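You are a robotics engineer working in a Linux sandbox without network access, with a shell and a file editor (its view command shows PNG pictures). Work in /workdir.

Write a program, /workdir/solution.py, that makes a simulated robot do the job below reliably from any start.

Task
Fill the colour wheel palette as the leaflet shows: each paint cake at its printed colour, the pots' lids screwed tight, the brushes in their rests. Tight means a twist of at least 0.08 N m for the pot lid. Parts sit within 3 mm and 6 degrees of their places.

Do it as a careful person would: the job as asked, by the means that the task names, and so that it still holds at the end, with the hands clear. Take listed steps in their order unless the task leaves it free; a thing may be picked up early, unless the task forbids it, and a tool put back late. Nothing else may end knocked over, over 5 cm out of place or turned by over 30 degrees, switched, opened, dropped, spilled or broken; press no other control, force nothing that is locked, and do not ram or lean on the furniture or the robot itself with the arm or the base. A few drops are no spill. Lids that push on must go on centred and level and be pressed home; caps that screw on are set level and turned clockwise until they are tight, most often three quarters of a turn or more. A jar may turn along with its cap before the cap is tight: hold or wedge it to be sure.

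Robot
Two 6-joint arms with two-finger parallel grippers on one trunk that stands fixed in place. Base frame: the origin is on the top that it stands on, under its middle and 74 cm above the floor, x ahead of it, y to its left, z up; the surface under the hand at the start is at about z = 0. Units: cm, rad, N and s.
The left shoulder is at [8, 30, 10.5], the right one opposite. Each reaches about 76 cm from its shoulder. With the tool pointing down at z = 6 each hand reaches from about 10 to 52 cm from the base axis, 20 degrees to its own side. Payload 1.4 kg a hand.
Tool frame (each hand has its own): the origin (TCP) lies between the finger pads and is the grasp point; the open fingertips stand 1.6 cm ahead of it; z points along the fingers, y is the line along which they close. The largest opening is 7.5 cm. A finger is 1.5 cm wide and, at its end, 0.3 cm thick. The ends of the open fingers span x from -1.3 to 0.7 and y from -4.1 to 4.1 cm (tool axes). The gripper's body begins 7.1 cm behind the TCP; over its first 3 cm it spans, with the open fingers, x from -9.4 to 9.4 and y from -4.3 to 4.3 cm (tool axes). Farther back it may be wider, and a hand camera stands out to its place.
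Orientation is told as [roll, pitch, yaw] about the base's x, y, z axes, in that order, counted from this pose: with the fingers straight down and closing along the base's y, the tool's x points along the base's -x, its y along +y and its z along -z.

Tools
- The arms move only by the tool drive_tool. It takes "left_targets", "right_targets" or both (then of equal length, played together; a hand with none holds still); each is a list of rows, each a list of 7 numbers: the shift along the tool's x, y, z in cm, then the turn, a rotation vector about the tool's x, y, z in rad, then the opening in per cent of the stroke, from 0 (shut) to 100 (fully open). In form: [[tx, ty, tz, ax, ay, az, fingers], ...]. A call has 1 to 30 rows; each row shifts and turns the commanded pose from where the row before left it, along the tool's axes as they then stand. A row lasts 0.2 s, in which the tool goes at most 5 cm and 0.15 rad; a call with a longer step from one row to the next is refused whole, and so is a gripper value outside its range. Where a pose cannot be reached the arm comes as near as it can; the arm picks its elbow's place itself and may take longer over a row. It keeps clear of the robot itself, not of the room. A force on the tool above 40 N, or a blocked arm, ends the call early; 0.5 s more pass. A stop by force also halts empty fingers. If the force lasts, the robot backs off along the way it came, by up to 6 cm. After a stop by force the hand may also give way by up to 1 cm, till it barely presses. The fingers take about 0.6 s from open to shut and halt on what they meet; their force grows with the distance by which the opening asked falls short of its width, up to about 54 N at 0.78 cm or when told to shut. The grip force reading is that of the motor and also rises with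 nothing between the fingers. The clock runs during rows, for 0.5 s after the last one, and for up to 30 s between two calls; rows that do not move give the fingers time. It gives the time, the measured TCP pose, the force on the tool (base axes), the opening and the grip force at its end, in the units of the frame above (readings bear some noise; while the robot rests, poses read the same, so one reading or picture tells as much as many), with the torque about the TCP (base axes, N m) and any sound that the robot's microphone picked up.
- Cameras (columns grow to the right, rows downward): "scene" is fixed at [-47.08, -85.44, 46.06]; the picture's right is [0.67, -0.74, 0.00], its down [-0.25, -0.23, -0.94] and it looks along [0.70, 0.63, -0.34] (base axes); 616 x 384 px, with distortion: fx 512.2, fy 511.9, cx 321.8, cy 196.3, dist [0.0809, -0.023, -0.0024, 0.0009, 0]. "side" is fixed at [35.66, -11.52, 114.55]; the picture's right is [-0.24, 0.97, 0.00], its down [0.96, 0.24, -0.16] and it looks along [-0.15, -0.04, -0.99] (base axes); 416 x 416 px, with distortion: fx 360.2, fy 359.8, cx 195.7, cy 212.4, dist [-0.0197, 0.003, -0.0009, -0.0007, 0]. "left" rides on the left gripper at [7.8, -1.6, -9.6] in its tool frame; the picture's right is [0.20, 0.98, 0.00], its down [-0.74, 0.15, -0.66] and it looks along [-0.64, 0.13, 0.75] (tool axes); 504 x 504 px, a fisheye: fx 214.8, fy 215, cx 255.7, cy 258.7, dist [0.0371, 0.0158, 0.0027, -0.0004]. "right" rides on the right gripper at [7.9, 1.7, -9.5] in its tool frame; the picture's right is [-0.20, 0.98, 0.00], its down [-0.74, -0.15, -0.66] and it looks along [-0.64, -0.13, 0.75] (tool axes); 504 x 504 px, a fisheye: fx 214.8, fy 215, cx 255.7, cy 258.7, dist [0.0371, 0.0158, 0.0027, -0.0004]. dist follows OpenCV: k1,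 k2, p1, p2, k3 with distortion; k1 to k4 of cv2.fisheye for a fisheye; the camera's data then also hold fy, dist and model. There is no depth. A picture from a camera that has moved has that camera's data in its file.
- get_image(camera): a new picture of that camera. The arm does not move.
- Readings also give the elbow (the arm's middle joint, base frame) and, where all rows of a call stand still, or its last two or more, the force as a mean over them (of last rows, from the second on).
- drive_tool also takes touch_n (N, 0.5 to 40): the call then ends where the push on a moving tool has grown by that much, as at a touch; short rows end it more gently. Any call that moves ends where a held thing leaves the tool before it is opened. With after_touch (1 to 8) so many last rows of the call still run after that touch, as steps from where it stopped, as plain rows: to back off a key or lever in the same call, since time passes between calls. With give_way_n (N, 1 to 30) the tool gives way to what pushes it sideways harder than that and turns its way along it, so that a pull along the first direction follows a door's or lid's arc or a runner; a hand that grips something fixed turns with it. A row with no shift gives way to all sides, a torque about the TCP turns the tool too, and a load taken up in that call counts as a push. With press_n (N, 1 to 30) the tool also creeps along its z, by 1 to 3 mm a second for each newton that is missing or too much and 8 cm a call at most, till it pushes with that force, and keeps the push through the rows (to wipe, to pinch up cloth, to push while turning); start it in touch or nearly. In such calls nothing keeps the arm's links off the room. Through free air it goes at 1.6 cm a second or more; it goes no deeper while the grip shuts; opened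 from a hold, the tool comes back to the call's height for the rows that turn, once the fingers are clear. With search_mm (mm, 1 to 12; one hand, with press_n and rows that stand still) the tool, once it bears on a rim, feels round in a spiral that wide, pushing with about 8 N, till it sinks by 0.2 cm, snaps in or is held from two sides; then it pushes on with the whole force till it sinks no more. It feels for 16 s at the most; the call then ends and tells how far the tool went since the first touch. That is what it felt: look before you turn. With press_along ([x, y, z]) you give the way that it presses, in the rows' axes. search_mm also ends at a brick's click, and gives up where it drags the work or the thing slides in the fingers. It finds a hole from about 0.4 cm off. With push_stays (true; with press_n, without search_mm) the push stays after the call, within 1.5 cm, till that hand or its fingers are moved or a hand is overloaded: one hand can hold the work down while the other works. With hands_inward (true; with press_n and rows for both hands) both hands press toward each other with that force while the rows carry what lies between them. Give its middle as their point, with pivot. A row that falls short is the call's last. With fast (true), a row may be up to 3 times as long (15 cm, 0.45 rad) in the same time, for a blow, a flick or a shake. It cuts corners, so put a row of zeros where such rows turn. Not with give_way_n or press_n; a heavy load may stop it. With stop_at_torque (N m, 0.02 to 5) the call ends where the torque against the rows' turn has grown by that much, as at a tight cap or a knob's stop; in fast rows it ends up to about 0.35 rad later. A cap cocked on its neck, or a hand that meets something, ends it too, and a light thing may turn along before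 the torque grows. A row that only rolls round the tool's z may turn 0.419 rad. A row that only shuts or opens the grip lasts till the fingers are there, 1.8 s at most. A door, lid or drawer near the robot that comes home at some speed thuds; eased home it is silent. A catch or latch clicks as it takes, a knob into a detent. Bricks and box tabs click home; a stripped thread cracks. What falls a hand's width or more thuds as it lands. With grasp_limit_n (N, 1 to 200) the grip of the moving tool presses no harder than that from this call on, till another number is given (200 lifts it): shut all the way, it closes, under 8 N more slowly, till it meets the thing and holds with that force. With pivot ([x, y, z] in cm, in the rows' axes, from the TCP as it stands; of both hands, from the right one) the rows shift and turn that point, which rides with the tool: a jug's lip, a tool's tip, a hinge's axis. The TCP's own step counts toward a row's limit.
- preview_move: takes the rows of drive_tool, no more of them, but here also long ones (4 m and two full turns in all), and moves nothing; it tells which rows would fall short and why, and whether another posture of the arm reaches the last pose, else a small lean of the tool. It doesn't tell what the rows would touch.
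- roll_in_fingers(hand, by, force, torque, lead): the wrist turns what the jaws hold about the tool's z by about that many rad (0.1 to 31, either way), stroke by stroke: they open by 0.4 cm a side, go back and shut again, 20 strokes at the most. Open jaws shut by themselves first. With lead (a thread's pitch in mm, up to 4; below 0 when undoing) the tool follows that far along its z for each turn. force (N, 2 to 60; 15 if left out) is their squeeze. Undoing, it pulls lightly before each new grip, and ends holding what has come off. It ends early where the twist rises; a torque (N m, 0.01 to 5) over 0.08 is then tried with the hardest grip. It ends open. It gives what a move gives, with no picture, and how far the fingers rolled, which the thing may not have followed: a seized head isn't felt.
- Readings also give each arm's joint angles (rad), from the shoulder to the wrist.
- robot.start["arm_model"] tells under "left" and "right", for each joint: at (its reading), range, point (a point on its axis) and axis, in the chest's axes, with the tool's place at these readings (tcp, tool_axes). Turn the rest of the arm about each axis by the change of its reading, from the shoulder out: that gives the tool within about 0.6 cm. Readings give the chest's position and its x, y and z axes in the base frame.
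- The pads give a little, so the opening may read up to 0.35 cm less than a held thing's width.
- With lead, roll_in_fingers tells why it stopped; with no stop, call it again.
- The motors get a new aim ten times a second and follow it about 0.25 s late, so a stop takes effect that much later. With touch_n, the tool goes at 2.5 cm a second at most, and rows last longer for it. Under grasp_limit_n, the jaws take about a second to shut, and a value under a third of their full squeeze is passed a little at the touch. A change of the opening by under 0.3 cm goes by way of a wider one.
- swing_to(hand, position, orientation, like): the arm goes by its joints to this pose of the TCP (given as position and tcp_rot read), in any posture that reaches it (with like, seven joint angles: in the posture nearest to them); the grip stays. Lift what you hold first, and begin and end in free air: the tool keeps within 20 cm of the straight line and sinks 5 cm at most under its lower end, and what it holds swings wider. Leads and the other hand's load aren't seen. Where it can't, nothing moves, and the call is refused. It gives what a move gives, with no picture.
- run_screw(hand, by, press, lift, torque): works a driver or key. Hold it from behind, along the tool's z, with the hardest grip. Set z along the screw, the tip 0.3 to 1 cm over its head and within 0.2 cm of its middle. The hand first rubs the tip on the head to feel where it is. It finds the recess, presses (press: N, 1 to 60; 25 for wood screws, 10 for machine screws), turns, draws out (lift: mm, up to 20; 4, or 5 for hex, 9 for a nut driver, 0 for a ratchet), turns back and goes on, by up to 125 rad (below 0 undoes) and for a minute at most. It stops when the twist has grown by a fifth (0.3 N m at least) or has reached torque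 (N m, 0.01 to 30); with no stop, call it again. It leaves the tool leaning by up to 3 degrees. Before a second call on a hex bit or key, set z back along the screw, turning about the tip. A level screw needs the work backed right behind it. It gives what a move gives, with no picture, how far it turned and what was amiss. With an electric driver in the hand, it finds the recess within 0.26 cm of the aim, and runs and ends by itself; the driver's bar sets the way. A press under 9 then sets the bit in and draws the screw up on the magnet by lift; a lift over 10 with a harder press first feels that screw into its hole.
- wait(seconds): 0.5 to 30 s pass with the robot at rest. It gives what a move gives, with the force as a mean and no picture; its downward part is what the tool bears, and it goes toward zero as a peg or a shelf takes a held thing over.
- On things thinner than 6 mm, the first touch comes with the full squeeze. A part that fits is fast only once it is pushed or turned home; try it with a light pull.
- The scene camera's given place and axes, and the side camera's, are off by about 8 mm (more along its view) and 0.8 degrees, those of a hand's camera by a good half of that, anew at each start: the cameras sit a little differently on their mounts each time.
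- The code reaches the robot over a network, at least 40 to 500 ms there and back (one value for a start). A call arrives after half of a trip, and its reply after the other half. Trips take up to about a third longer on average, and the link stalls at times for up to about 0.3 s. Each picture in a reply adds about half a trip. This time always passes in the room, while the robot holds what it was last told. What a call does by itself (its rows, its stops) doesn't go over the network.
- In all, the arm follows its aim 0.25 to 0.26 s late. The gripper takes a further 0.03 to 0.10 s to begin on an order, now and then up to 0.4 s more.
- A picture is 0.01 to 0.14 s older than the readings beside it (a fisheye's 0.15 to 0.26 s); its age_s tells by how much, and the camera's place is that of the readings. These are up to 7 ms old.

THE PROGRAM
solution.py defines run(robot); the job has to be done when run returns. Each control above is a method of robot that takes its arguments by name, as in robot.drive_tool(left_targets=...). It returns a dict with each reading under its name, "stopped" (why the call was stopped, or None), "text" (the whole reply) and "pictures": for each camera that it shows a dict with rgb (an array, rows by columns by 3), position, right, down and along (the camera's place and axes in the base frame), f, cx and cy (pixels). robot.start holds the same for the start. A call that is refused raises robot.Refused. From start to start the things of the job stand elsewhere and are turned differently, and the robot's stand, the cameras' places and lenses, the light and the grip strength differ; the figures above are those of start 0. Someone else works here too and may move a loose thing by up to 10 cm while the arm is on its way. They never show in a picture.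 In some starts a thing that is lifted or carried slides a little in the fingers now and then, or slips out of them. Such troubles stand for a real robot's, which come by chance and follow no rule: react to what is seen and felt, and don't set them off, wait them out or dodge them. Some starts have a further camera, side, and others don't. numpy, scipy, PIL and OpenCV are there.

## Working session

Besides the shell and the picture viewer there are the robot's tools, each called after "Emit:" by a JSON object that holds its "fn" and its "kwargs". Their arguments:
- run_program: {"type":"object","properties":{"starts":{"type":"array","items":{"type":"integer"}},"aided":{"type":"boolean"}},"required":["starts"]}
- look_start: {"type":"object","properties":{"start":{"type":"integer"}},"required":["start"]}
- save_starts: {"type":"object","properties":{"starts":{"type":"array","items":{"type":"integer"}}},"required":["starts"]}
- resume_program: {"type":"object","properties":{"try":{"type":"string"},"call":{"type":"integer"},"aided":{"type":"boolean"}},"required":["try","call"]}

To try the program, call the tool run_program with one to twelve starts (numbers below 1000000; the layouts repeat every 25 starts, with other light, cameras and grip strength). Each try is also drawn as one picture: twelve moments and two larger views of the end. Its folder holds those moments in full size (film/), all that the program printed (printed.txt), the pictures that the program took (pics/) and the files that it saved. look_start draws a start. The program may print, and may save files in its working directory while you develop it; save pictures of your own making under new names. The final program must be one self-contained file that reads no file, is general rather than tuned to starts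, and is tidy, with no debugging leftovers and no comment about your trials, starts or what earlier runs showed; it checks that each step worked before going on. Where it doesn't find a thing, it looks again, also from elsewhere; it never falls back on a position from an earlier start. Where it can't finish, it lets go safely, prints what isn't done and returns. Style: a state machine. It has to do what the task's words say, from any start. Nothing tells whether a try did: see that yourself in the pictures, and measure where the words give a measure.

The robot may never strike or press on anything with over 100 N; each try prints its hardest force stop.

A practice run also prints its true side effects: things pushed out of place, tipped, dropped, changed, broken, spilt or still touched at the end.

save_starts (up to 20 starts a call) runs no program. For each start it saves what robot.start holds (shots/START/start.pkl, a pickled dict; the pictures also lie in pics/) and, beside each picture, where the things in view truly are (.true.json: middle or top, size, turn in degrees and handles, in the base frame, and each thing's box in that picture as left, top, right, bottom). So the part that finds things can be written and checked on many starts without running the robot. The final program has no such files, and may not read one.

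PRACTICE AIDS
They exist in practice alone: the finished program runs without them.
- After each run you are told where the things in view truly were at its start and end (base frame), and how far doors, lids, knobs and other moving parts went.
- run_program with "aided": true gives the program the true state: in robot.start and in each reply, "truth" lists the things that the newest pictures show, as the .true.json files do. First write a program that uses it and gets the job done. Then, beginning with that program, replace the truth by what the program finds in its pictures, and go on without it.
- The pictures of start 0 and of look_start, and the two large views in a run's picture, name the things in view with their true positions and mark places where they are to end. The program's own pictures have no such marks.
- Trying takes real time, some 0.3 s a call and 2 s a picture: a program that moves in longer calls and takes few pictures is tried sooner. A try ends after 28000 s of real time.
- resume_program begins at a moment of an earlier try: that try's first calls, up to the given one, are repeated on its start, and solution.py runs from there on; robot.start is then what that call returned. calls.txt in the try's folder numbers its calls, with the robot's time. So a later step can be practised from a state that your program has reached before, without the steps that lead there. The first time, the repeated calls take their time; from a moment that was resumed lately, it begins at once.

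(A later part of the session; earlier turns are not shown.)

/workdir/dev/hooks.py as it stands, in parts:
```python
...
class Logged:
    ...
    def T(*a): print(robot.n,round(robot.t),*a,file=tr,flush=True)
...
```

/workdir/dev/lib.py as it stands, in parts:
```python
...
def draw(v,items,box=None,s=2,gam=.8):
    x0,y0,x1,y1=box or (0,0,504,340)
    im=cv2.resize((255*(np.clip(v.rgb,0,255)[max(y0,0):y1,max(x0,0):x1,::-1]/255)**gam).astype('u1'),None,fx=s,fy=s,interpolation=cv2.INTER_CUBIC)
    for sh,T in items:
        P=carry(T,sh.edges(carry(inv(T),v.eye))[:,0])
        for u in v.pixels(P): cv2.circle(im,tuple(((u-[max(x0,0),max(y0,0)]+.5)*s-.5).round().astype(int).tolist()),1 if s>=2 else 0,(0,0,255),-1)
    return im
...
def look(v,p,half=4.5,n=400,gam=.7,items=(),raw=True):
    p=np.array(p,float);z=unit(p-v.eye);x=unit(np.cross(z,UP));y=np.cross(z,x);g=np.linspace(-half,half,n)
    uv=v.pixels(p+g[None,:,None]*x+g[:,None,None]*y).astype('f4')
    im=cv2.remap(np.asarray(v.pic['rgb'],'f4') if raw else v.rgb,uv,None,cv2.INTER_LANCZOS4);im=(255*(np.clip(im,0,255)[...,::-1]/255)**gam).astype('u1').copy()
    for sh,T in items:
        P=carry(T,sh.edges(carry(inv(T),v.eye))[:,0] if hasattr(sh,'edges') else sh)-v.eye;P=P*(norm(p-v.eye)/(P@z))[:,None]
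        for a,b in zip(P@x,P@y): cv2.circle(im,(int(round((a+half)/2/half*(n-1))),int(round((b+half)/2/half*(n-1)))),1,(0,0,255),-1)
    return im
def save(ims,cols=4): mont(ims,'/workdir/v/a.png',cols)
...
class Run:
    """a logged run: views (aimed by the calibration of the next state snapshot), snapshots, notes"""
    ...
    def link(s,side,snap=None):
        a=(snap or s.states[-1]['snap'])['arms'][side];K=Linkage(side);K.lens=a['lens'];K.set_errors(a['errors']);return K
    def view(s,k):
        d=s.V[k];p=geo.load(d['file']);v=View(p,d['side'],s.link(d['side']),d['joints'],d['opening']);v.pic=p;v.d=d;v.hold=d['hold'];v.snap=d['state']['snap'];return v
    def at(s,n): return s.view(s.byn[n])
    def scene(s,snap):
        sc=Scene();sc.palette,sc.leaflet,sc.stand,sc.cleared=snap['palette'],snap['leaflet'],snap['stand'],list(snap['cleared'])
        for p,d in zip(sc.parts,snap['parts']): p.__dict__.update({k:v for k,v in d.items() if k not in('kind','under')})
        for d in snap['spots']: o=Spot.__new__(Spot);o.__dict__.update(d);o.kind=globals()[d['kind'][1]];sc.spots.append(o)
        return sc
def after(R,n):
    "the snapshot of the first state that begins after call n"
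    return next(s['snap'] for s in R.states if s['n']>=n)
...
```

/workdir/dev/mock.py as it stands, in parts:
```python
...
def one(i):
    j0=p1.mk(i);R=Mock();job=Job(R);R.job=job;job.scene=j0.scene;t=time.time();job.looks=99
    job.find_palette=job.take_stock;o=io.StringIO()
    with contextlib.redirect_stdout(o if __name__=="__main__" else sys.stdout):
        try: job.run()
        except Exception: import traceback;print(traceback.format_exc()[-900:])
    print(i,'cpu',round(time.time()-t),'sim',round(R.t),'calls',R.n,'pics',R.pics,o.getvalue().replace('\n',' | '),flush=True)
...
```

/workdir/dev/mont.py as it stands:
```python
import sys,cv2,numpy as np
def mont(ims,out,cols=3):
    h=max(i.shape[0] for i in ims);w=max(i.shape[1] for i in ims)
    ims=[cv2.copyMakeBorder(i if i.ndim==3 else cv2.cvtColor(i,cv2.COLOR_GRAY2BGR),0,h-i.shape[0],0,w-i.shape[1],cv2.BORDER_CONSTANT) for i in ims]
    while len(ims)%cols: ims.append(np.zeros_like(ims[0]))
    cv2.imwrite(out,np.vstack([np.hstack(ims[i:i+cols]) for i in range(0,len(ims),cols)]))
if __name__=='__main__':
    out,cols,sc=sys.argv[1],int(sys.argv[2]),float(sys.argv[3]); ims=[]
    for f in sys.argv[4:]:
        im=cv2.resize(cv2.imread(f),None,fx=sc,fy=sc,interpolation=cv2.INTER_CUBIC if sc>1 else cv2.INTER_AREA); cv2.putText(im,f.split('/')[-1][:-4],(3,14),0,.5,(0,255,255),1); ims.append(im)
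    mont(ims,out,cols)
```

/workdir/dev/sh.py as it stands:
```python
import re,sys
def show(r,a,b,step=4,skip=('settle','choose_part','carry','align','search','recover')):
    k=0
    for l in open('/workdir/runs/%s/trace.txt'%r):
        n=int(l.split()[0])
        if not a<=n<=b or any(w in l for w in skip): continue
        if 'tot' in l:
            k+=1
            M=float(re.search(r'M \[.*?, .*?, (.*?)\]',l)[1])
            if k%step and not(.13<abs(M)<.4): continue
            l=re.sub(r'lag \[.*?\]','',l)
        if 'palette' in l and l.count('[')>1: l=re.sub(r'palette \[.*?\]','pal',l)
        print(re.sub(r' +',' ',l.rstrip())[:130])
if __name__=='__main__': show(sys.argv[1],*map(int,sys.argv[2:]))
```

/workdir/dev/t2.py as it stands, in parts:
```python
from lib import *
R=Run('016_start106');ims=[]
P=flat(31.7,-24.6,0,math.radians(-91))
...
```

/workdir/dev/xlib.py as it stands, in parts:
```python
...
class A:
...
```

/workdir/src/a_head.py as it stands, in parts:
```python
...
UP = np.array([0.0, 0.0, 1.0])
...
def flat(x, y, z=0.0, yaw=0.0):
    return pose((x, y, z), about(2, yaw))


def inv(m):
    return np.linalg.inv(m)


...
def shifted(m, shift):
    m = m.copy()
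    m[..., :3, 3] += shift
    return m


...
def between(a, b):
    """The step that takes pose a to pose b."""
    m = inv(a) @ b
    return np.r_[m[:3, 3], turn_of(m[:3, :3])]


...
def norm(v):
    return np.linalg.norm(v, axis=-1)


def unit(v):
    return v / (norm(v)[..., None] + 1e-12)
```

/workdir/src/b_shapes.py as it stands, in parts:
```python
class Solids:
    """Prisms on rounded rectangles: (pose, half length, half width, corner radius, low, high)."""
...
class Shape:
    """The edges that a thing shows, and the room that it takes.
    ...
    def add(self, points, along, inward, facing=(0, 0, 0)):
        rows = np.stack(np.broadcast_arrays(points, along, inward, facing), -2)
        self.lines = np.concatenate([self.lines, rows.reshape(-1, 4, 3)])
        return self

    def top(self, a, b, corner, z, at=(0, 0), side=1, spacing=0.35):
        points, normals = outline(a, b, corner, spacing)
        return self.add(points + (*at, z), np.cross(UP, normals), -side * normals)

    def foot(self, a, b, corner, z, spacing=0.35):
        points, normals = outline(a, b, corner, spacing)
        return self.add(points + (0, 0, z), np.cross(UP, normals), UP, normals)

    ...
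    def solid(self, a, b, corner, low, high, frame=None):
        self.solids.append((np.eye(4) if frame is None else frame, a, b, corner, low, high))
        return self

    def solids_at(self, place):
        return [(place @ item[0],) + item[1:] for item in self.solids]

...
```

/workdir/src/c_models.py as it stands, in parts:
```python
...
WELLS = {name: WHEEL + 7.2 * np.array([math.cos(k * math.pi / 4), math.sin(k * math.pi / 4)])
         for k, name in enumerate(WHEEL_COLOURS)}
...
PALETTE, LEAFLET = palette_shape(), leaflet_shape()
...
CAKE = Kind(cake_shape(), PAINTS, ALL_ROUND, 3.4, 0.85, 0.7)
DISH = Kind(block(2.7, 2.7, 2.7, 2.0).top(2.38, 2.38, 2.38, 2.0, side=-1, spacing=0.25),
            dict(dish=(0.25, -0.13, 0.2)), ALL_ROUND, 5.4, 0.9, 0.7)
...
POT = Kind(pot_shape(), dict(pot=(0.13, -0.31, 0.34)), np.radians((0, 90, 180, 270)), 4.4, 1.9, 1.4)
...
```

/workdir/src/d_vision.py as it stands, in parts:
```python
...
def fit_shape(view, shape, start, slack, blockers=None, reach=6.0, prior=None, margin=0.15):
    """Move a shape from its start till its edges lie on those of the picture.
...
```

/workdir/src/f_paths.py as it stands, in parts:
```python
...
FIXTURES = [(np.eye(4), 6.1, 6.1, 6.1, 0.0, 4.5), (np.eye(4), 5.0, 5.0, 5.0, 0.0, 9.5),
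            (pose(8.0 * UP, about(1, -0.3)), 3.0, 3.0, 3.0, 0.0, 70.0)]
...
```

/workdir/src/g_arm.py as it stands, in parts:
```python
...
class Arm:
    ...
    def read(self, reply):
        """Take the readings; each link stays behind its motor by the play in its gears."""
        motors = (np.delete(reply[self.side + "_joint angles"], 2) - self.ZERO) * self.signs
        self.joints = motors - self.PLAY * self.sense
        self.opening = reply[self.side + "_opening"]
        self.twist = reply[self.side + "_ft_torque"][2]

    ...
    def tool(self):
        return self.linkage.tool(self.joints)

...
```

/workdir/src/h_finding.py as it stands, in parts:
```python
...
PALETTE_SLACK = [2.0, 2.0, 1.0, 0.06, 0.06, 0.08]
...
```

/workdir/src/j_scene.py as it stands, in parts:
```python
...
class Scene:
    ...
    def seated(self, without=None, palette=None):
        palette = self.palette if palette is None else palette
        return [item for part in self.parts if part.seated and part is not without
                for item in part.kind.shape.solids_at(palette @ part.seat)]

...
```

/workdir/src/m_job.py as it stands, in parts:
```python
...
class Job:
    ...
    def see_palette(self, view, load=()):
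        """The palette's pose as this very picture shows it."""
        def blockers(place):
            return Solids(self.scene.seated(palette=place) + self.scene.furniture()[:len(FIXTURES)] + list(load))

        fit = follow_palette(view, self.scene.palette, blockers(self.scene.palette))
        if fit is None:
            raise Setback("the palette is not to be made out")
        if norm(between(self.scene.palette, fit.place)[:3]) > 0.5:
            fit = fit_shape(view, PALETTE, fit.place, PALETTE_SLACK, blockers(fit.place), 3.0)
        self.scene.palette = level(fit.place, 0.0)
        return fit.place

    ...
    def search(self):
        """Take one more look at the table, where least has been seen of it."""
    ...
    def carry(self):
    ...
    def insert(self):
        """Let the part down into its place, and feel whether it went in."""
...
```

View /workdir/v/a.png

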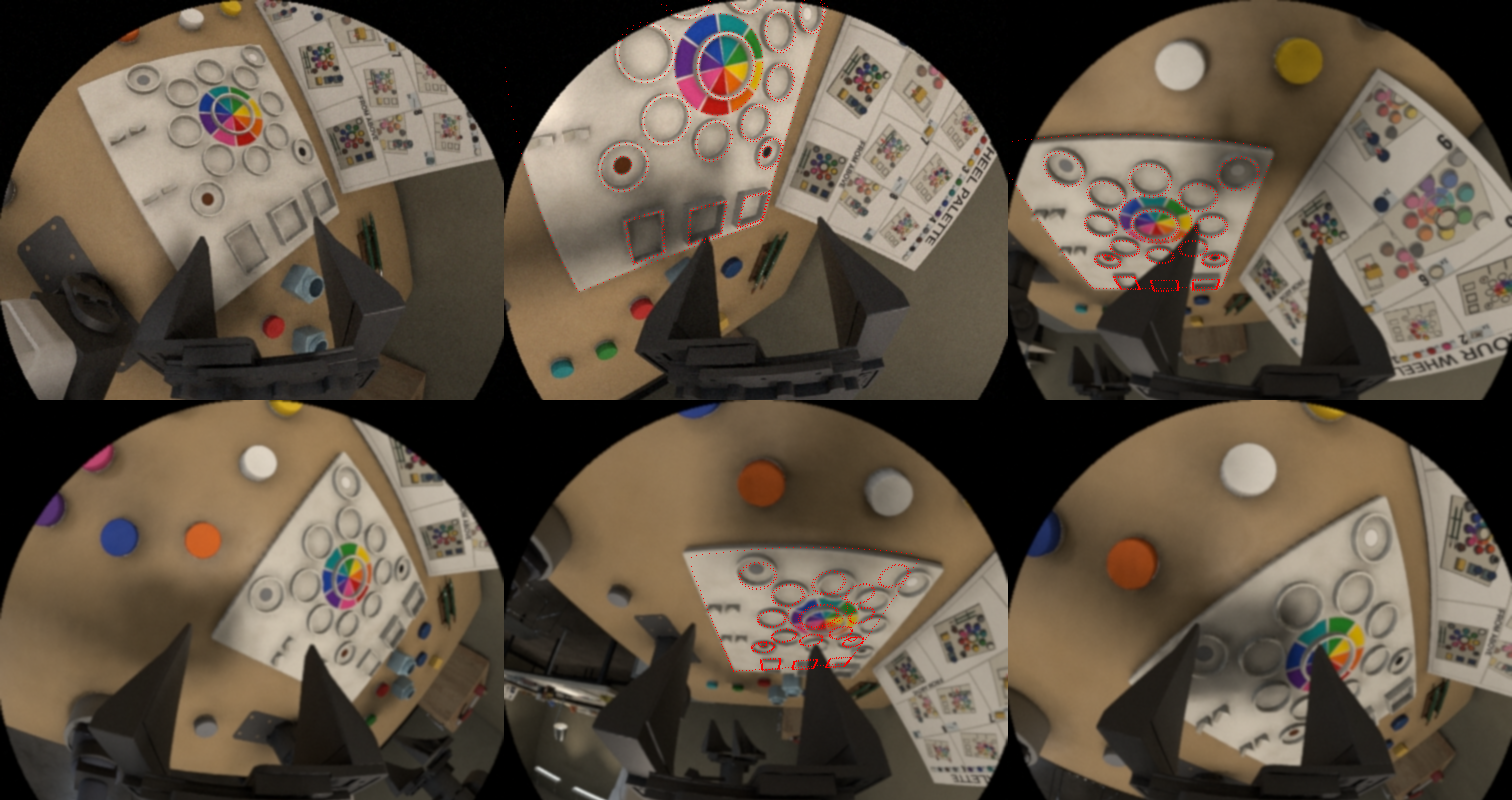

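```bash
cd /workdir/dev && cat >> lib.py <<'E'
def events(run,pat):
    "call numbers of trace lines that match"
    return [int(l.split()[0]) for l in open(glob.glob('/workdir/runs/'+run+'*')[0]+'/trace.txt') if re.search(pat,l)]
E
cat > t3.py <<'E'
from lib import *
ims=[]
for r in ('102','104','119','107','111','108'):
    R=Run('016_start'+r);ev=events('016_start'+r,'palette is not to')
    seen=set()
    for n in ev:
        v=R.at(n);sc=R.scene(v.snap);p=sc.parts[v.snap['part']]
        if p.name in seen: continue
        seen.add(p.name)
        load=[] if v.hold is None else p.kind.shape.solids_at(v.tool@v.hold)
        B=Solids(sc.seated()+FIXTURES+load)
        f=fit_shape(v,PALETTE,sc.palette,PALETTE_SLACK,B,6.)
        print(r,n,p.name,v.side,round(f.share,2),f.count,between(sc.palette,f.place))
        if len(ims)<9:
            im=draw(v,[(PALETTE,f.place)],s=1,box=(0,0,504,350),gam=1);cv2.putText(im,'%s %d %.2f'%(r,n,f.share),(5,18),0,.6,(0,255,255),2);ims.append(im)
save(ims,3)
E
python t3.py
```

```text
102 308 blue right 0.55 278 [-0.014  0.106  0.012 -0.004  0.001 -0.001]
102 626 brush right 0.55 250 [-0.046 -0.056 -0.052 -0.005  0.002  0.002]
104 440 blue left 0.54 272 [ 0.185 -0.026  0.041 -0.005 -0.001 -0.002]
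104 562 black left 0.54 173 [ 0.162 -0.119  0.246 -0.001 -0.008 -0.004]
104 707 dish right 0.46 100 [-0.046 -0.041  0.074 -0.002 -0.002  0.   ]
104 895 lid right 0.57 208 [-0.205 -0.073 -0.01   0.003 -0.001  0.003]
119 532 white left 0.49 311 [ 0.259 -0.053  0.075  0.005 -0.011 -0.003]
119 596 dish left 0.56 292 [ 0.072 -0.159  0.147  0.001 -0.005  0.   ]
119 668 sponge right 0.66 113 [ 0.005 -0.042 -0.019 -0.004 -0.002  0.001]
107 494 grey right 0.55 357 [ 0.06   0.051  0.032 -0.005  0.003 -0.003]
107 629 white right 0.52 290 [ 0.319 -0.067  0.112  0.005 -0.002  0.   ]
111 414 blue right 0.54 345 [-0.053  0.054  0.15   0.001  0.006 -0.001]
111 711 white left 0.58 267 [ 0.031 -0.01  -0.073  0.001  0.001 -0.001]
111 835 sponge right 0.56 111 [ 0.216  0.011  0.066  0.001 -0.004 -0.003]
111 1142 lid right 0.72 100 [ 0.23  -0.055  0.089  0.004 -0.002  0.002]
108 694 white right 0.57 353 [ 0.224 -0.093  0.146 -0.004 -0.006  0.003]
108 827 dish right 0.5 160 [ 0.059 -0.035  0.019 -0.005 -0.004  0.001]
```

View /workdir/v/a.png

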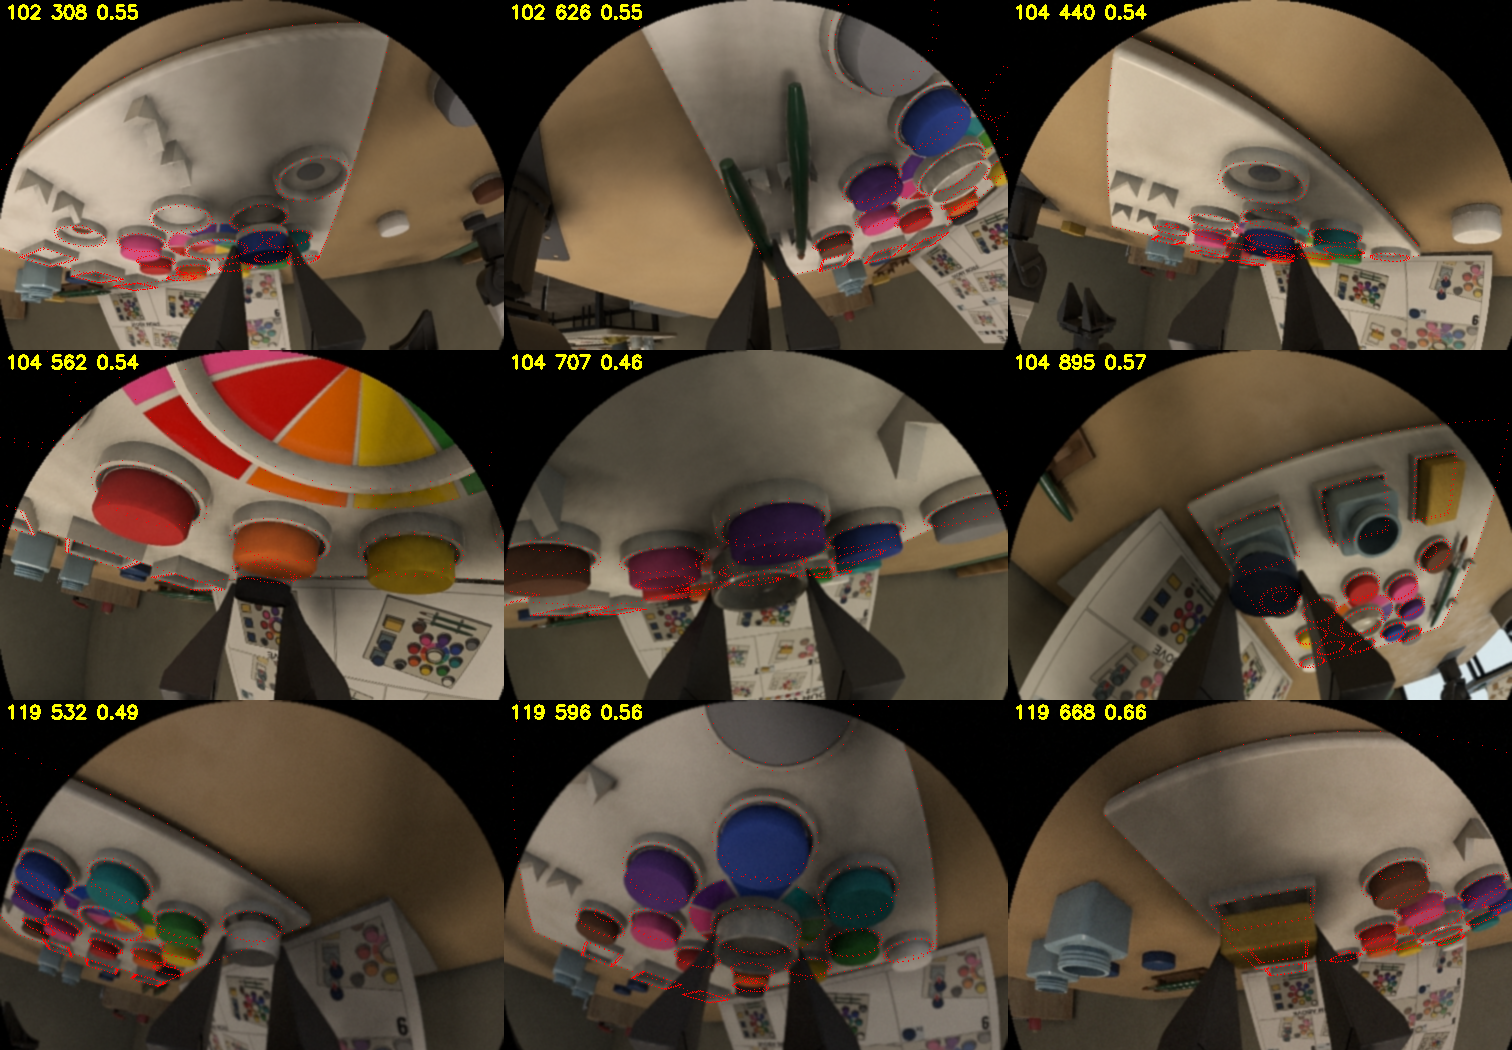

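```bash
cd /workdir/dev && cat > t4.py <<'E'
from lib import *
R=Run('016_start120');n=events('016_start120','did not go')[0]
v=[d for d in R.V if d['n']<n][-1];print(v['truth'][:3])
E
python t4.py; python sh.py 016_start120 0 2000 | grep -n "did not go" | head -3;  python - <<'E'
import sys;sys.path.insert(0,'/workdir/dev')
from sh import show
import re
L=open('/workdir/runs/016_start120/trace.txt').read().split('\n')
k=[i for i,l in enumerate(L) if 'did not go' in l][0]
for l in L[k-25:k+45]: print(re.sub(' +',' ',l)[:170])
E
```

```text
[{'name': 'colour wheel palette', 'centre': [31.3, -14.6, 1.3], 'size': [33.0, 28.4, 2.6], 'yaw': 87.0, 'tilt': 0, 'foot_top_z': [0.0, 2.6]}, {'name': 'yellow paint cake', 'centre': [22.1, -19.2, 3.1], 'size': [3.6, 3.6, 1.8], 'yaw': 151.0, 'tilt': 24, 'foot_top_z': [1.5, 4.6]}, {'name': 'orange paint cake', 'centre': [24.0, -14.1, 2.1], 'size': [3.6, 3.6, 1.8], 'yaw': -157.0, 'tilt': 0, 'foot_top_z': [1.2, 3.0]}]
141:342 607 !! Setback('it did not go into its place')
148:352 617 !! Setback('it did not go into its place')
177:399 675 !! Setback('it did not go into its place')
317 577 palette [-0.027 0.099 -0.03 -0.004 -0.003 0.004] [ 0.304 0.162 1.111 0.006 -0.019 -0.032]
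320 581 settle [0.14 0.069 0.112] -> [-0.002 0.016 0.035 -0.005 -0.015 0.023] 3
321 581 load [ 0.03 -0.006 -0.03 0.001 -0.002 -0. ]
321 581 palette [-0.135 -0.04 -0.058 -0.003 -0.003 -0.005] [ 0.189 0.19 1.018 -0.004 -0.018 0.029]
321 581 insert yellow right
322 582 release yellow right
324 585 check yellow right
325 585 palette [-0.013 0.167 -0.104 0.002 -0.001 0.002] 
325 585 !! Setback('it does not sit in its place')
325 585 verdict yellow 0.7 42 [-0.15 0.05 0.03 -0. -0. -0. ] 0.98 [ 0.1 0.01 0.18 -0.06 -0.38 0.02]
325 585 recover yellow right
326 587 choose_part yellow right
326 587 plan yellow right final True cost 4.0 pitch -10 [ 19.757 -19.612 2.128]
326 587 reach yellow right
329 589 grasp yellow right
331 594 settle [-0.129 0.144 -0.083] -> [-0.107 -0.023 0.054 -0.004 0.007 -0.04 ] 1
333 597 opening 3.39 [-0.262 0. -0.045 0. 0. 0. ]
333 597 carry yellow right
335 600 align yellow right
336 600 load [-0.213 0.046 0.048 -0.001 0.035 -0. ]
336 600 palette [ 0.004 0.147 -0.061 -0.002 -0.004 -0.001] [-0.069 0.112 1.954 -0.013 0.037 -0.002]
339 604 settle [-0.154 -0.041 0.147] -> [-0.008 -0.012 -0.072 -0.005 0.001 -0.049] 2
340 604 load [-0.049 0.014 0.048 -0. 0.017 0. ]
340 604 palette [-0.037 0.038 -0.045 -0.003 -0.003 0. ] [ 0.107 0.197 0.962 -0.004 0.019 -0.05 ]
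340 604 insert yellow right
342 607 !! Setback('it did not go into its place')
342 607 recover yellow right
343 608 rethink yellow right
343 608 carry yellow right
345 610 align yellow right
346 610 load [-0.022 0.01 0.068 -0. -0.002 0. ]
346 610 palette [ 0.069 -0.059 -0.023 -0.004 -0.002 0. ] [ 0.218 0.031 1.811 -0.001 -0.008 -0.001]
349 614 settle [ 0.062 -0.016 0.003] -> [ 0.044 -0.033 -0.002 0.003 -0.01 0.007] 2
350 614 load [-0.023 0.001 0.009 -0. 0.008 0. ]
350 614 palette [ 0.034 0.02 -0.057 -0.004 -0.004 0.001] [ 0.181 0.095 1.05 0.001 -0.003 0.006]
350 614 insert yellow right
352 617 !! Setback('it did not go into its place')
352 617 recover yellow right
353 618 rethink yellow right
353 618 carry yellow right
355 622 set_down yellow right
356 622 load [-0.058 0.004 0.003 -0. 0.025 0. ]
359 627 choose_part yellow right
359 627 plan yellow right final True cost 2.7 pitch 10 [ 9.998 -13.89 0.9 ]
359 627 reach yellow right
362 630 grasp yellow right
363 633 settle [-0.074 -0.001 -0.211] -> [-0.074 -0.001 -0.211 0.004 -0.005 0.007] 0
365 636 opening 3.43 [-0.074 0. -0.189 0. -0. 0. ]
365 636 carry yellow right
367 639 align yellow right
368 639 load [-0.145 -0.012 0.028 0. 0.045 -0. ]
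368 639 palette [ 0.045 -0.337 -0.027 -0.003 -0.007 -0.001] [-0.205 0.151 2.28 0.01 0.026 0.003]
371 643 settle [-0.068 0.054 0.043] -> [ 0.023 -0.032 0.037 0.005 -0.004 0.006] 2
372 643 load [-0.017 -0.012 0.011 0. 0.002 -0. ]
372 643 palette [-0.02 0.056 -0.026 -0.003 -0.005 0.003] [ 0.216 0.004 1.034 0.008 -0.002 0.004]
372 643 insert yellow right
373 645 release yellow right
375 648 check yellow right
376 648 palette [ 0.046 0.25 -0.125 0.004 -0.002 0.004] 
376 648 !! Setback('it does not sit in its place')
376 648 verdict yellow 0.73 44 [-0.13 -0.05 0.04 0. -0. -0. ] 1.0 [-0.07 -0.07 0.27 -0.06 -0.29 0.03]
376 648 recover yellow right
377 650 choose_part yellow right
377 650 plan yellow right final True cost 3.7 pitch -10 [ 19.603 -19.621 2.23 ]
377 650 reach yellow right
380 653 grasp yellow right
382 657 settle [-0.149 0.088 -0.191] -> [-0.032 -0.033 0.054 0.003 0.012 -0.012] 1
384 660 opening 3.43 [0.049 0. 0.087 0. 0. 0. ]
384 660 carry yellow right
386 662 align yellow right
```

```bash
cd /workdir/dev && cat >> lib.py <<'E'
TN=dict(dish='mixing dish',pot='water pot')
def truepal(tr):
    t=next((t for t in tr if 'palette' in t['name']),None)
    return None if t is None else flat(*t['centre'][:2],0,math.radians(t['yaw']))
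def truepart(tr,name,near):
    c=[t for t in tr if t['name']==TN.get(name,name+' paint cake')]
    return min(c,key=lambda t:norm(np.array(t['centre'])-near)) if c else None
def inserts(R):
    "(view index, snapshot at insert, went in?)"
    out=[]
    for a,b in zip(R.states,R.states[1:]):
        if a['name']=='insert': out.append((R.byn[a['n']],a['snap'],b['name']!='recover'))
    return out
E
cat > t5.py <<'E'
from lib import *
for r in sys.argv[1:]:
    R=Run('016_start'+r);s=''
    for k,sn,ok in inserts(R):
        d=R.V[k];sc=R.scene(sn);p=sc.parts[sn['part']];a=sn['arms'][sn['arm']];T=R.link(sn['arm'],sn).tool(a['joints'])@a['hold']
        est=carry(inv(sn['local']@p.seat)@T,p.kind.middle*0+UP*p.kind.height/2);P=truepal(d['truth']);t=truepart(d['truth'],p.name,T[:3,3])
        if t is None or P is None: continue
        tru=carry(inv(P@p.seat),t['centre']);cam=inv(P)[:3,:3]@(R.link(sn['arm'],sn).tool(a['joints']))[:3,:3]
        fw=unit(cam[:,0]*(1,1,0));sd=np.cross(UP,fw);e=tru-est
        if not ok or norm(e[:2])>.17: print(r,d['n'],p.name,sn['arm'],'ok' if ok else 'MISS','err tocam %.2f side %.2f z %.2f'%(e@fw,e@sd,e[2]),'true',tru[:2],'tilt',t['tilt'],'pitch %d'%math.degrees(math.asin(cam[2,0])))
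E
python t5.py 120 100 101 111 | cut -c1-120
```

```text
120 246 red right ok err tocam 0.26 side -0.04 z 0.08 true [-0.024  0.217] tilt 2 pitch -33
120 340 yellow right MISS err tocam -0.33 side 0.09 z 0.04 true [-0.075 -0.453] tilt 24 pitch 7
120 350 yellow right MISS err tocam -0.31 side 0.10 z -0.05 true [-0.175 -0.459] tilt 22 pitch 6
120 397 yellow right MISS err tocam -0.27 side 0.07 z -0.22 true [-0.18  -0.359] tilt 22 pitch 12
120 413 yellow right MISS err tocam -0.31 side 0.04 z -0.27 true [-0.075 -0.453] tilt 22 pitch 12
120 422 yellow right MISS err tocam -0.29 side 0.13 z -0.21 true [-0.08  -0.353] tilt 21 pitch 12
120 433 yellow right MISS err tocam -0.32 side 0.10 z -0.23 true [-0.175 -0.459] tilt 21 pitch 13
120 499 green right MISS err tocam -0.34 side 0.08 z -0.01 true [-0.077 -0.514] tilt 21 pitch 9
120 508 green right MISS err tocam -0.37 side 0.01 z -0.06 true [ 0.022 -0.509] tilt 21 pitch 9
120 523 green right MISS err tocam -0.38 side 0.04 z -0.06 true [-0.177 -0.519] tilt 21 pitch 9
120 568 green right MISS err tocam -0.12 side 0.05 z -0.29 true [ 0.012 -0.309] tilt 6 pitch 25
120 579 green right MISS err tocam -0.10 side 0.07 z -0.30 true [-0.093 -0.214] tilt 7 pitch 26
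120 589 green right MISS err tocam -0.09 side 0.07 z -0.21 true [-0.088 -0.314] tilt 6 pitch 27
120 600 green right MISS err tocam -0.14 side 0.05 z -0.19 true [ 0.012 -0.309] tilt 6 pitch 28
120 611 green right MISS err tocam -0.09 side 0.01 z -0.19 true [-0.088 -0.314] tilt 6 pitch 28
120 636 green right MISS err tocam -0.08 side 0.04 z -0.19 true [ 0.012 -0.309] tilt 6 pitch 25
120 647 green right MISS err tocam -0.13 side 0.11 z -0.27 true [-0.093 -0.214] tilt 6 pitch 26
120 656 green right MISS err tocam -0.14 side 0.05 z -0.22 true [-0.183 -0.419] tilt 7 pitch 27
120 667 green right MISS err tocam -0.13 side 0.03 z -0.28 true [ 0.112 -0.304] tilt 7 pitch 27
120 676 green right MISS err tocam -0.10 side 0.09 z -0.29 true [-0.193 -0.22 ] tilt 7 pitch 27
120 719 teal right MISS err tocam -0.34 side 0.07 z -0.20 true [-0.009 -0.437] tilt 19 pitch 17
120 728 teal right MISS err tocam -0.33 side 0.11 z -0.22 true [-0.009 -0.437] tilt 17 pitch 16
120 739 teal right MISS err tocam -0.32 side 0.12 z -0.26 true [-0.109 -0.442] tilt 17 pitch 15
120 798 teal right MISS err tocam -0.35 side 0.13 z -0.09 true [ 0.096 -0.531] tilt 21 pitch 9
120 808 teal right MISS err tocam -0.34 side 0.09 z -0.13 true [ 0.091 -0.431] tilt 21 pitch 9
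120 818 teal right MISS err tocam -0.42 side 0.11 z -0.10 true [ 0.101 -0.631] tilt 20 pitch 8
120 827 teal right MISS err tocam -0.37 side 0.14 z -0.07 true [ 0.096 -0.531] tilt 20 pitch 9
120 868 teal right MISS err tocam -0.34 side 0.04 z -0.12 true [ 0.091 -0.431] tilt 21 pitch 11
120 887 teal right MISS err tocam -0.37 side 0.07 z -0.05 true [ 0.196 -0.526] tilt 20 pitch 10
120 898 teal right MISS err tocam -0.35 side 0.09 z -0.12 true [ 0.091 -0.431] tilt 19 pitch 10
120 909 teal right MISS err tocam -0.36 side 0.08 z -0.08 true [ 0.096 -0.531] tilt 20 pitch 11
120 1024 purple left ok err tocam 0.23 side -0.01 z 0.07 true [0.053 0.034] tilt 3 pitch -31
120 1067 grey right ok err tocam -0.26 side -0.03 z -0.02 true [ 0.238 -0.219] tilt 3 pitch -21
120 1091 brown left ok err tocam 0.18 side 0.03 z 0.05 true [0.046 0.092] tilt 4 pitch -22
120 1451 white right MISS err tocam -0.29 side 0.06 z -0.19 true [-0.068 -0.511] tilt 11 pitch 22
120 1461 white right MISS err tocam -0.19 side 0.07 z -0.25 true [-0.073 -0.412] tilt 12 pitch 25
120 1472 white right MISS err tocam -0.17 side 0.12 z -0.24 true [-0.173 -0.417] tilt 15 pitch 28
120 1506 white right MISS err tocam -0.35 side -0.01 z -0.32 true [-0.163 -0.617] tilt 2 pitch 10
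120 1532 white right MISS err tocam -0.24 side 0.13 z -0.27 true [-0.173 -0.417] tilt 6 pitch 24
120 1552 white right ok err tocam -0.16 side 0.07 z 0.10 true [-0.163 -0.617] tilt 6 pitch 27
120 1787 pot right ok err tocam 0.20 side 0.02 z 0.09 true [-0.005  0.12 ] tilt 1 pitch -10
100 153 red right MISS err tocam -0.06 side 0.10 z -0.29 true [0.179 0.018] tilt 5 pitch 24
100 164 red right MISS err tocam -0.06 side 0.17 z -0.18 true [0.079 0.022] tilt 6 pitch 26
100 173 red right MISS err tocam 0.02 side 0.14 z -0.23 true [0.079 0.022] tilt 8 pitch 27
100 182 red right MISS err tocam -0.05 side 0.15 z -0.17 true [0.079 0.022] tilt 8 pitch 28
100 495 grey right MISS err tocam -0.41 side -0.08 z -0.11 true [-0.225  0.386] tilt 4 pitch -25
100 503 grey right MISS err tocam -0.40 side -0.03 z -0.17 true [-0.125  0.382] tilt 4 pitch -25
100 514 grey right MISS err tocam -0.36 side -0.08 z -0.11 true [-0.125  0.382] tilt 4 pitch -25
100 554 grey right MISS err tocam -0.38 side -0.02 z -0.07 true [-0.222  0.486] tilt 4 pitch -20
100 563 grey right ok err tocam -0.39 side -0.05 z -0.14 true [-0.125  0.382] tilt 4 pitch -19
100 580 grey right MISS err tocam -0.47 side -0.15 z -0.33 true [-0.222  0.486] tilt 10 pitch -11
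101 356 blue right ok err tocam 0.16 side 0.08 z 0.13 true [ 0.139 -0.036] tilt 1 pitch -32
101 379 purple right MISS err tocam -0.09 side -0.00 z 0.03 true [-0.085  0.188] tilt 3 pitch -21
101 390 purple right MISS err tocam -0.07 side -0.00 z 0.05 true [-0.087  0.088] tilt 3 pitch -21
101 403 purple right MISS err tocam -0.08 side 0.08 z -0.00 true [0.115 0.185] tilt 3 pitch -22
101 422 purple right MISS err tocam -0.04 side 0.03 z -0.01 true [-0.085  0.188] tilt 4 pitch -22
101 504 grey right ok err tocam -0.26 side -0.01 z -0.02 true [-0.211  0.344] tilt 4 pitch -15
101 593 black right MISS err tocam 0.30 side -0.04 z 0.24 true [ 0.19  -0.168] tilt 2 pitch -30
101 607 black right MISS err tocam 0.27 side -0.07 z 0.18 true [ 0.09  -0.166] tilt 2 pitch -30
101 617 black right MISS err tocam 0.28 side -0.07 z 0.19 true [ 0.29 -0.17] tilt 2 pitch -30
111 263 teal right MISS err tocam -0.11 side -0.08 z -0.01 true [-0.104  0.204] tilt 2 pitch -21
111 273 teal right MISS err tocam -0.08 side -0.07 z 0.04 true [-0.104  0.204] tilt 2 pitch -21
111 284 teal right MISS err tocam -0.09 side -0.06 z 0.04 true [0.038 0.063] tilt 3 pitch -21
111 539 grey right ok err tocam -0.24 side 0.03 z -0.04 true [-0.059  0.236] tilt 4 pitch -15
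111 582 black left MISS err tocam -0.75 side -0.13 z -0.14 true [0.867 0.172] tilt 5 pitch -25
111 590 black left MISS err tocam -0.76 side -0.07 z -0.12 true [0.867 0.031] tilt 5 pitch -24
111 600 black left MISS err tocam -0.79 side -0.12 z -0.07 true [0.938 0.102] tilt 6 pitch -23
111 617 black left MISS err tocam -0.84 side -0.12 z -0.12 true [0.867 0.172] tilt 7 pitch -22
111 739 white left ok err tocam -0.18 side -0.05 z -0.03 true [0.153 0.102] tilt 3 pitch -13
111 968 pot right ok err tocam 0.69 side -0.16 z 0.28 true [-0.133 -0.715] tilt 14 pitch -43
111 990 pot right MISS err tocam 0.09 side -0.02 z -0.00 true [ 0.009 -0.008] tilt 1 pitch -12
111 1013 pot right MISS err tocam 0.15 side -0.01 z -0.06 true [ 0.009 -0.149] tilt 0 pitch -13
111 1032 pot right MISS err tocam 0.13 side -0.03 z -0.05 true [ 0.009 -0.149] tilt 1 pitch -12
111 1058 pot right MISS err tocam 0.10 side 0.08 z -0.05 true [0.079 0.063] tilt 2 pitch -11
111 1069 pot right MISS err tocam 0.08 side 0.08 z -0.05 true [ 0.009 -0.149] tilt 1 pitch -11
```

```bash
cd /workdir/dev && cat >> lib.py <<'E'
def heldpic(R,n,half=3.4,size=380,overlay=True):
    v=R.at(n);sn=after(R,n);sc=R.scene(v.snap);p=sc.parts[v.snap['part']];T=v.tool@sn['arms'][v.side]['hold']
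    im=look(v,carry(T,p.kind.middle)-.3*UP,half,size,items=[(p.kind.shape,T),(PALETTE,sn['local'])] if overlay else [])
    cv2.putText(im,'%s %d'%(R.dir[-3:],n),(5,18),0,.6,(0,255,255),2);return im
E
cat > t6.py <<'E'
from lib import *
cases=[a.split(':') for a in sys.argv[1:]];Rs={r:Run('016_start'+r) for r,_ in cases}
save([heldpic(Rs[r],int(n),overlay=o) for o in (0,1) for r,n in cases],len(cases))
E
python t6.py 120:340 120:568 100:495 111:582
```

```text
(no output)
```

View /workdir/v/a.png

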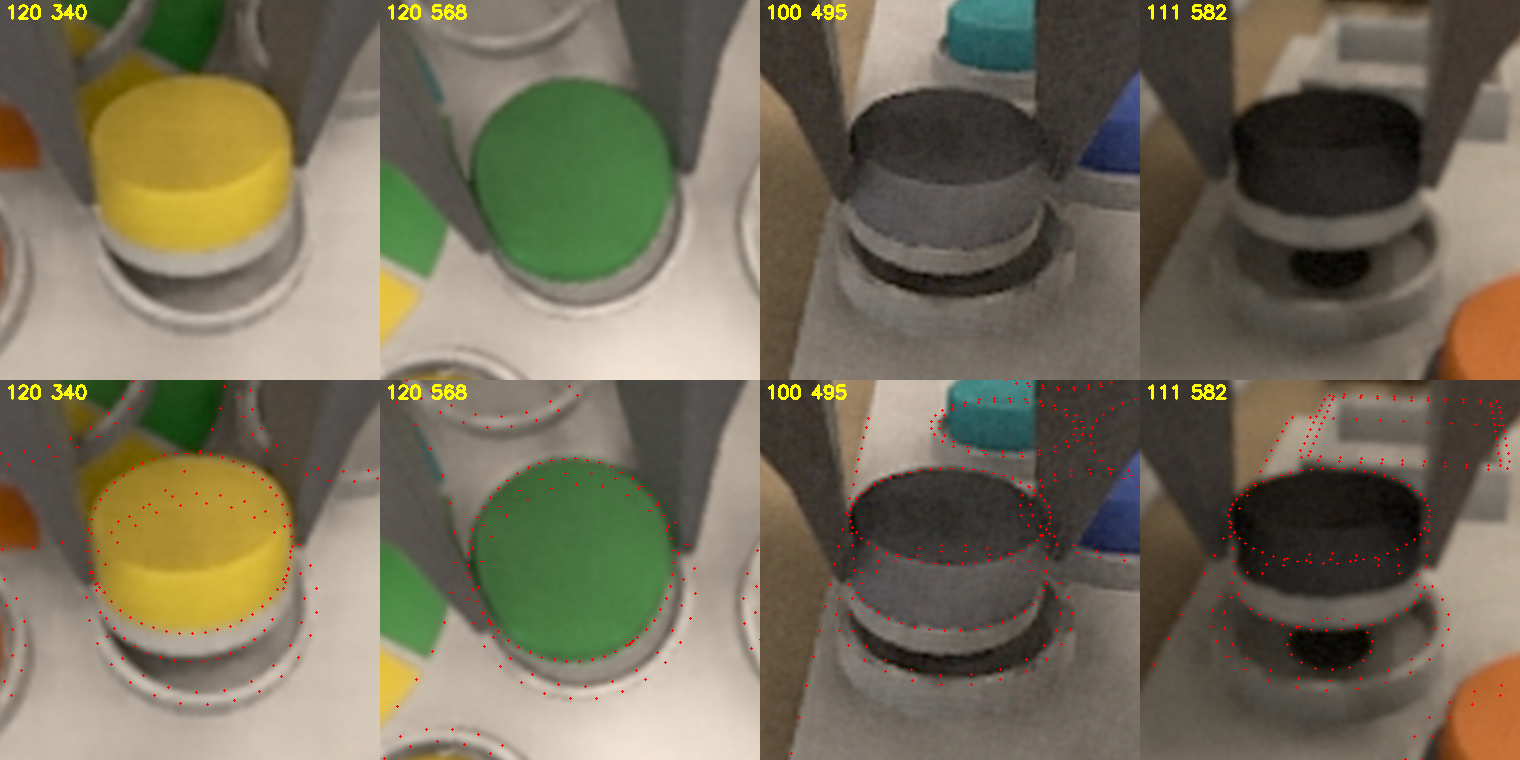

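```bash
cd /workdir/dev && cat > mkheld.py <<'E'
"data set: every align view with the true pose of the held part in the camera's frame"
from lib import *
def refine_pal(R):
    "true palette pose, refined by where the cakes end"
    last={}
    for d in R.V:
        for t in d['truth']: last[t['name']]=t
    P=truepal(list(last.values()));A=[];B=[]
    for n,w in WELLS.items():
        t=last.get(n+' paint cake')
        if t and norm(carry(P,[*w,0])[:2]-t['centre'][:2])<.4 and t['centre'][2]<2.2: A.append(w);B.append(t['centre'][:2])
    return P
out=[]
for r in sys.argv[2:]:
    R=Run(sys.argv[1]+'_start'+r);pick=None
    for i,(s,nx) in enumerate(zip(R.states,R.states[1:])):
        sn=s['snap']
        if s['name']=='reach': hv=[k for k,d in enumerate(R.V) if d['state'] is s]
        if s['name']=='grasp' and nx['name']=='carry':
            a=nx['snap']['arms'][sn['arm']];pick=dict(hold=a['hold'],fallen=sn['spot']['fallen'],n=s['n'],hover=hv[-1],source=sn['move']['source'],grip=sn['move']['grip'],way=sn['move']['way']);cnt=0
        if s['name']=='insert' and pick: cnt+=100
        if s['name']=='align':
            for k,d in enumerate(R.V):
                if d['state'] is not s: continue
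                v=R.view(k);sc=R.scene(sn);p=sc.parts[sn['part']];cnt+=1
                B=Solids(sc.seated()+FIXTURES+p.kind.shape.solids_at(v.tool@v.hold));f=fit_shape(v,PALETTE,sc.palette,PALETTE_SLACK,B,6.)
                P=truepal(d['truth']);t=truepart(d['truth'],p.name,v.tool[:3,3])
                true=None if P is None or t is None else carry(f.place@inv(P),t['centre'])
                out.append(dict(run=R.dir.split('/')[-1],k=k,n=d['n'],name=p.name,side=v.side,cnt=cnt,pick=pick,tool=v.tool,camera=v.camera,pal=f.place,share=f.share,count=f.count,true=true,t=t,hold=v.hold,seat=p.seat))
pickle.dump(out,open('/tmp/held_%s_%s.pkl'%(sys.argv[1],sys.argv[2]),'wb'));print(len(out))
E
(OMP_NUM_THREADS=1 python mkheld.py 016 100 101 102 103 104 105 & OMP_NUM_THREADS=1 python mkheld.py 016 107 108 111 119 120; wait)
cat > t7.py <<'E'
from lib import *
D=[d for f in glob.glob('/tmp/held_016*.pkl') for d in pickle.load(open(f,'rb'))]
K=dict(dish=DISH,pot=POT)
import collections;G=collections.defaultdict(list)
for d in D:
    if d['cnt']!=1 or d['true'] is None or d['pick']['fallen'] or d['share']<.45: continue
    kind=K.get(d['name'],CAKE);T=d['tool']@d['pick']['hold'];est=carry(T,UP*kind.height/2);e=d['true']-est
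    fw=unit(d['tool'][:3,0]*(1,1,0));sd=np.cross(UP,fw);G[d['run'][-3:],d['side']].append((e@fw,e@sd,e[2],d['t']['tilt']))
for k in sorted(G):
    a=np.array(G[k]);print(*k,len(a),'mean',a.mean(0).round(2),'sd',a.std(0).round(2),'z',a[:,2].round(1),'tilt',a[:,3].astype(int))
E
python t7.py | sed 's/  */ /g'
```

```text
673
678
100 left 2 mean [ 0.25 -0.02 0.24 1. ] sd [0.02 0.01 0. 1. ] z [0.2 0.2] tilt [2 0]
100 right 16 mean [0.02 0.01 0.07 0.81] sd [0.12 0.05 0.12 0.63] z [-0.2 0.2 0.1 0.1 0.2 0. 0. 0.2 -0. 0.1 0.3 -0. 0.2 0.1 0. -0.1] tilt [0 0 0 1 1 1 1 0 1 1 1 1 2 0 2 1]
101 left 2 mean [-0.03 -0.06 0.22 1.5 ] sd [0.06 0.04 0.07 0.5 ] z [0.1 0.3] tilt [1 2]
101 right 18 mean [-0.13 0.03 0.06 1.22] sd [0.23 0.04 0.19 0.71] z [ 0.1 0.1 0.1 0.2 0.2 0.1 0.2 0.2 -0.1 -0. 0.2 0.3 0.3 -0.4 -0.3 0.2 -0.1 -0.1] tilt [1 1 1 1 2 0 2 2 1 3 1 1 1 1 1 1 0 2]
102 right 17 mean [-0.03 -0.03 0.02 0.94] sd [0.19 0.04 0.16 0.87] z [ 0.2 0.1 0.1 -0. 0.1 0.2 -0. 0.1 0.1 0. -0.5 -0.1 -0.1 -0.1 0.2 -0. -0. ] tilt [1 1 0 0 2 1 0 1 0 1 1 1 0 0 3 2 2]
103 right 16 mean [-0.04 0.02 0.07 0.94] sd [0.15 0.04 0.13 0.75] z [ 0.1 0. 0.1 0.2 0.2 0.1 -0. 0.1 0.3 -0.2 0.2 0. -0.1 0.1 0. -0. ] tilt [0 0 0 2 1 1 1 2 1 1 0 1 0 1 2 2]
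104 left 6 mean [ 0.05 -0.01 0.11 0.83] sd [0.1 0.02 0.04 1.07] z [0.2 0.1 0.2 0.1 0.1 0.1] tilt [3 0 0 1 0 1]
104 right 13 mean [0.01 0.01 0.12 1.31] sd [0.19 0.03 0.16 1.07] z [ 0.1 0.2 0.2 0.2 0.3 0. 0.2 0.2 -0.2 0.3 0. 0.1 -0.1] tilt [1 1 0 1 3 1 1 2 0 3 0 1 3]
105 left 15 mean [ 1.83 3.27 -0.33 10.4 ] sd [ 3.26 5.47 0.46 14.87] z [-0.4 -0.2 0.2 0.3 -0.3 -0.3 -0.3 -0.5 0.1 0.3 0.1 -0.8 -1.1 -0.9 -1.1] tilt [ 2 1 0 1 2 1 1 1 1 1 5 35 35 35 35]
105 right 9 mean [-0.03 -0.01 0.12 0.89] sd [0.17 0.04 0.2 0.57] z [-0.1 -0.3 0.3 0.3 0.2 0.1 0.3 0.2 0.2] tilt [1 1 2 1 1 1 1 0 0]
107 left 1 mean [ 0. -0.06 0.13 3. ] sd [0. 0. 0. 0.] z [0.1] tilt [3]
107 right 18 mean [-0.03 -0.03 0.1 0.94] sd [0.11 0.03 0.11 0.62] z [ 0. 0.2 0.1 0.3 0.1 0.1 0.2 0.1 0.2 0.2 0. 0.1 0.1 0.1 -0.1 0.2 -0.1 -0.1] tilt [1 0 0 1 1 1 2 1 2 0 1 1 2 1 1 0 1 1]
108 right 17 mean [-0.03 0. 0.1 0.94] sd [0.15 0.05 0.17 0.73] z [ 0. 0.2 0.2 0.3 0.1 0.1 0.1 0.1 0.3 0. 0.2 -0.4 0.1 0.3 0.2 0. -0.2] tilt [0 0 0 1 1 1 1 1 1 1 3 1 1 1 0 2 1]
111 left 4 mean [-0.3 -0.06 -0.06 0.75] sd [0.29 0.03 0.17 0.43] z [-0.2 -0.1 0.2 -0.2] tilt [1 1 0 1]
111 right 16 mean [-0.01 -0. 0.06 1.44] sd [0.16 0.04 0.17 0.61] z [ 0.1 0.1 0.1 0.1 0.1 0.1 0.1 0.1 0.3 -0.4 0.1 0.2 0.2 -0.1 -0.1 -0.1] tilt [1 1 2 1 1 1 1 1 2 1 1 2 1 2 2 3]
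119 left 2 mean [-0.28 0.01 0.07 1. ] sd [0.18 0.06 0.01 0. ] z [0.1 0.1] tilt [1 1]
119 right 17 mean [0.01 0.01 0.08 0.82] sd [0.09 0.05 0.13 0.71] z [ 0.1 0.2 0.3 0.2 0.1 0.1 0.1 -0. -0.1 0.1 0.3 -0.1 -0.2 0. 0.1 0. 0. ] tilt [1 0 0 1 1 1 1 0 1 1 3 0 1 1 0 1 1]
120 left 6 mean [-0.01 -0.05 0.1 1. ] sd [0.24 0.05 0.26 0. ] z [ 0.1 0.2 0.1 0.2 0.3 -0.5] tilt [1 1 1 1 1 1]
120 right 22 mean [0. 0.03 0.03 1.41] sd [0.15 0.05 0.15 0.83] z [ 0.1 0.1 0.2 0. 0. 0.2 0. -0.3 -0.2 0.2 0.1 0. -0. 0.2 0.3 -0.2 -0.1 -0.1 -0. -0.1 0.1 0. ] tilt [2 0 1 2 1 2 1 1 1 1 1 1 1 1 1 1 1 2 4 3 1 2]
```

```bash
cd /workdir/dev && cat > t8.py <<'E'
from lib import *
D=[d for f in glob.glob('/tmp/held_016*.pkl') for d in pickle.load(open(f,'rb'))]
Rs={}
def V(d):
    if d['run'] not in Rs: Rs[d['run']]=Run(d['run'])
    return Rs[d['run']].view(d['k'])
if __name__=='__main__':
  ims=[];rng=np.random.default_rng(int(sys.argv[1]))
  C=[d for d in D if d['cnt']==2 and d['true'] is not None and not d['pick']['fallen'] and d['share']>.6 and d['name'] in sys.argv[2:]]
  for i in rng.permutation(len(C))[:12]:
    d=C[i];v=V(d);kind=dict(dish=DISH,pot=POT).get(d['name'],CAKE);T=v.tool@d['pick']['hold'];T=shifted(T,d['true']-carry(T,UP*kind.height/2))
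    sh=kind.shape if kind is not CAKE else Shape().top(1.7,1.7,1.7,1.8,spacing=.5).foot(1.7,1.7,1.7,.55,.5).foot(1.8,1.8,1.8,0,.5).solid(1.7,1.7,1.7,0,1.8)
    im=look(v,d['true']-.3*UP,2.8+(kind is not CAKE),380,items=[(sh,T)]);cv2.putText(im,'%s %d'%(d['run'][-3:],d['n']),(5,18),0,.6,(0,255,255),2);ims.append(im)
  save(ims,4)
E
python t8.py 0 grey white black brown red blue
```

```text
(no output)
```

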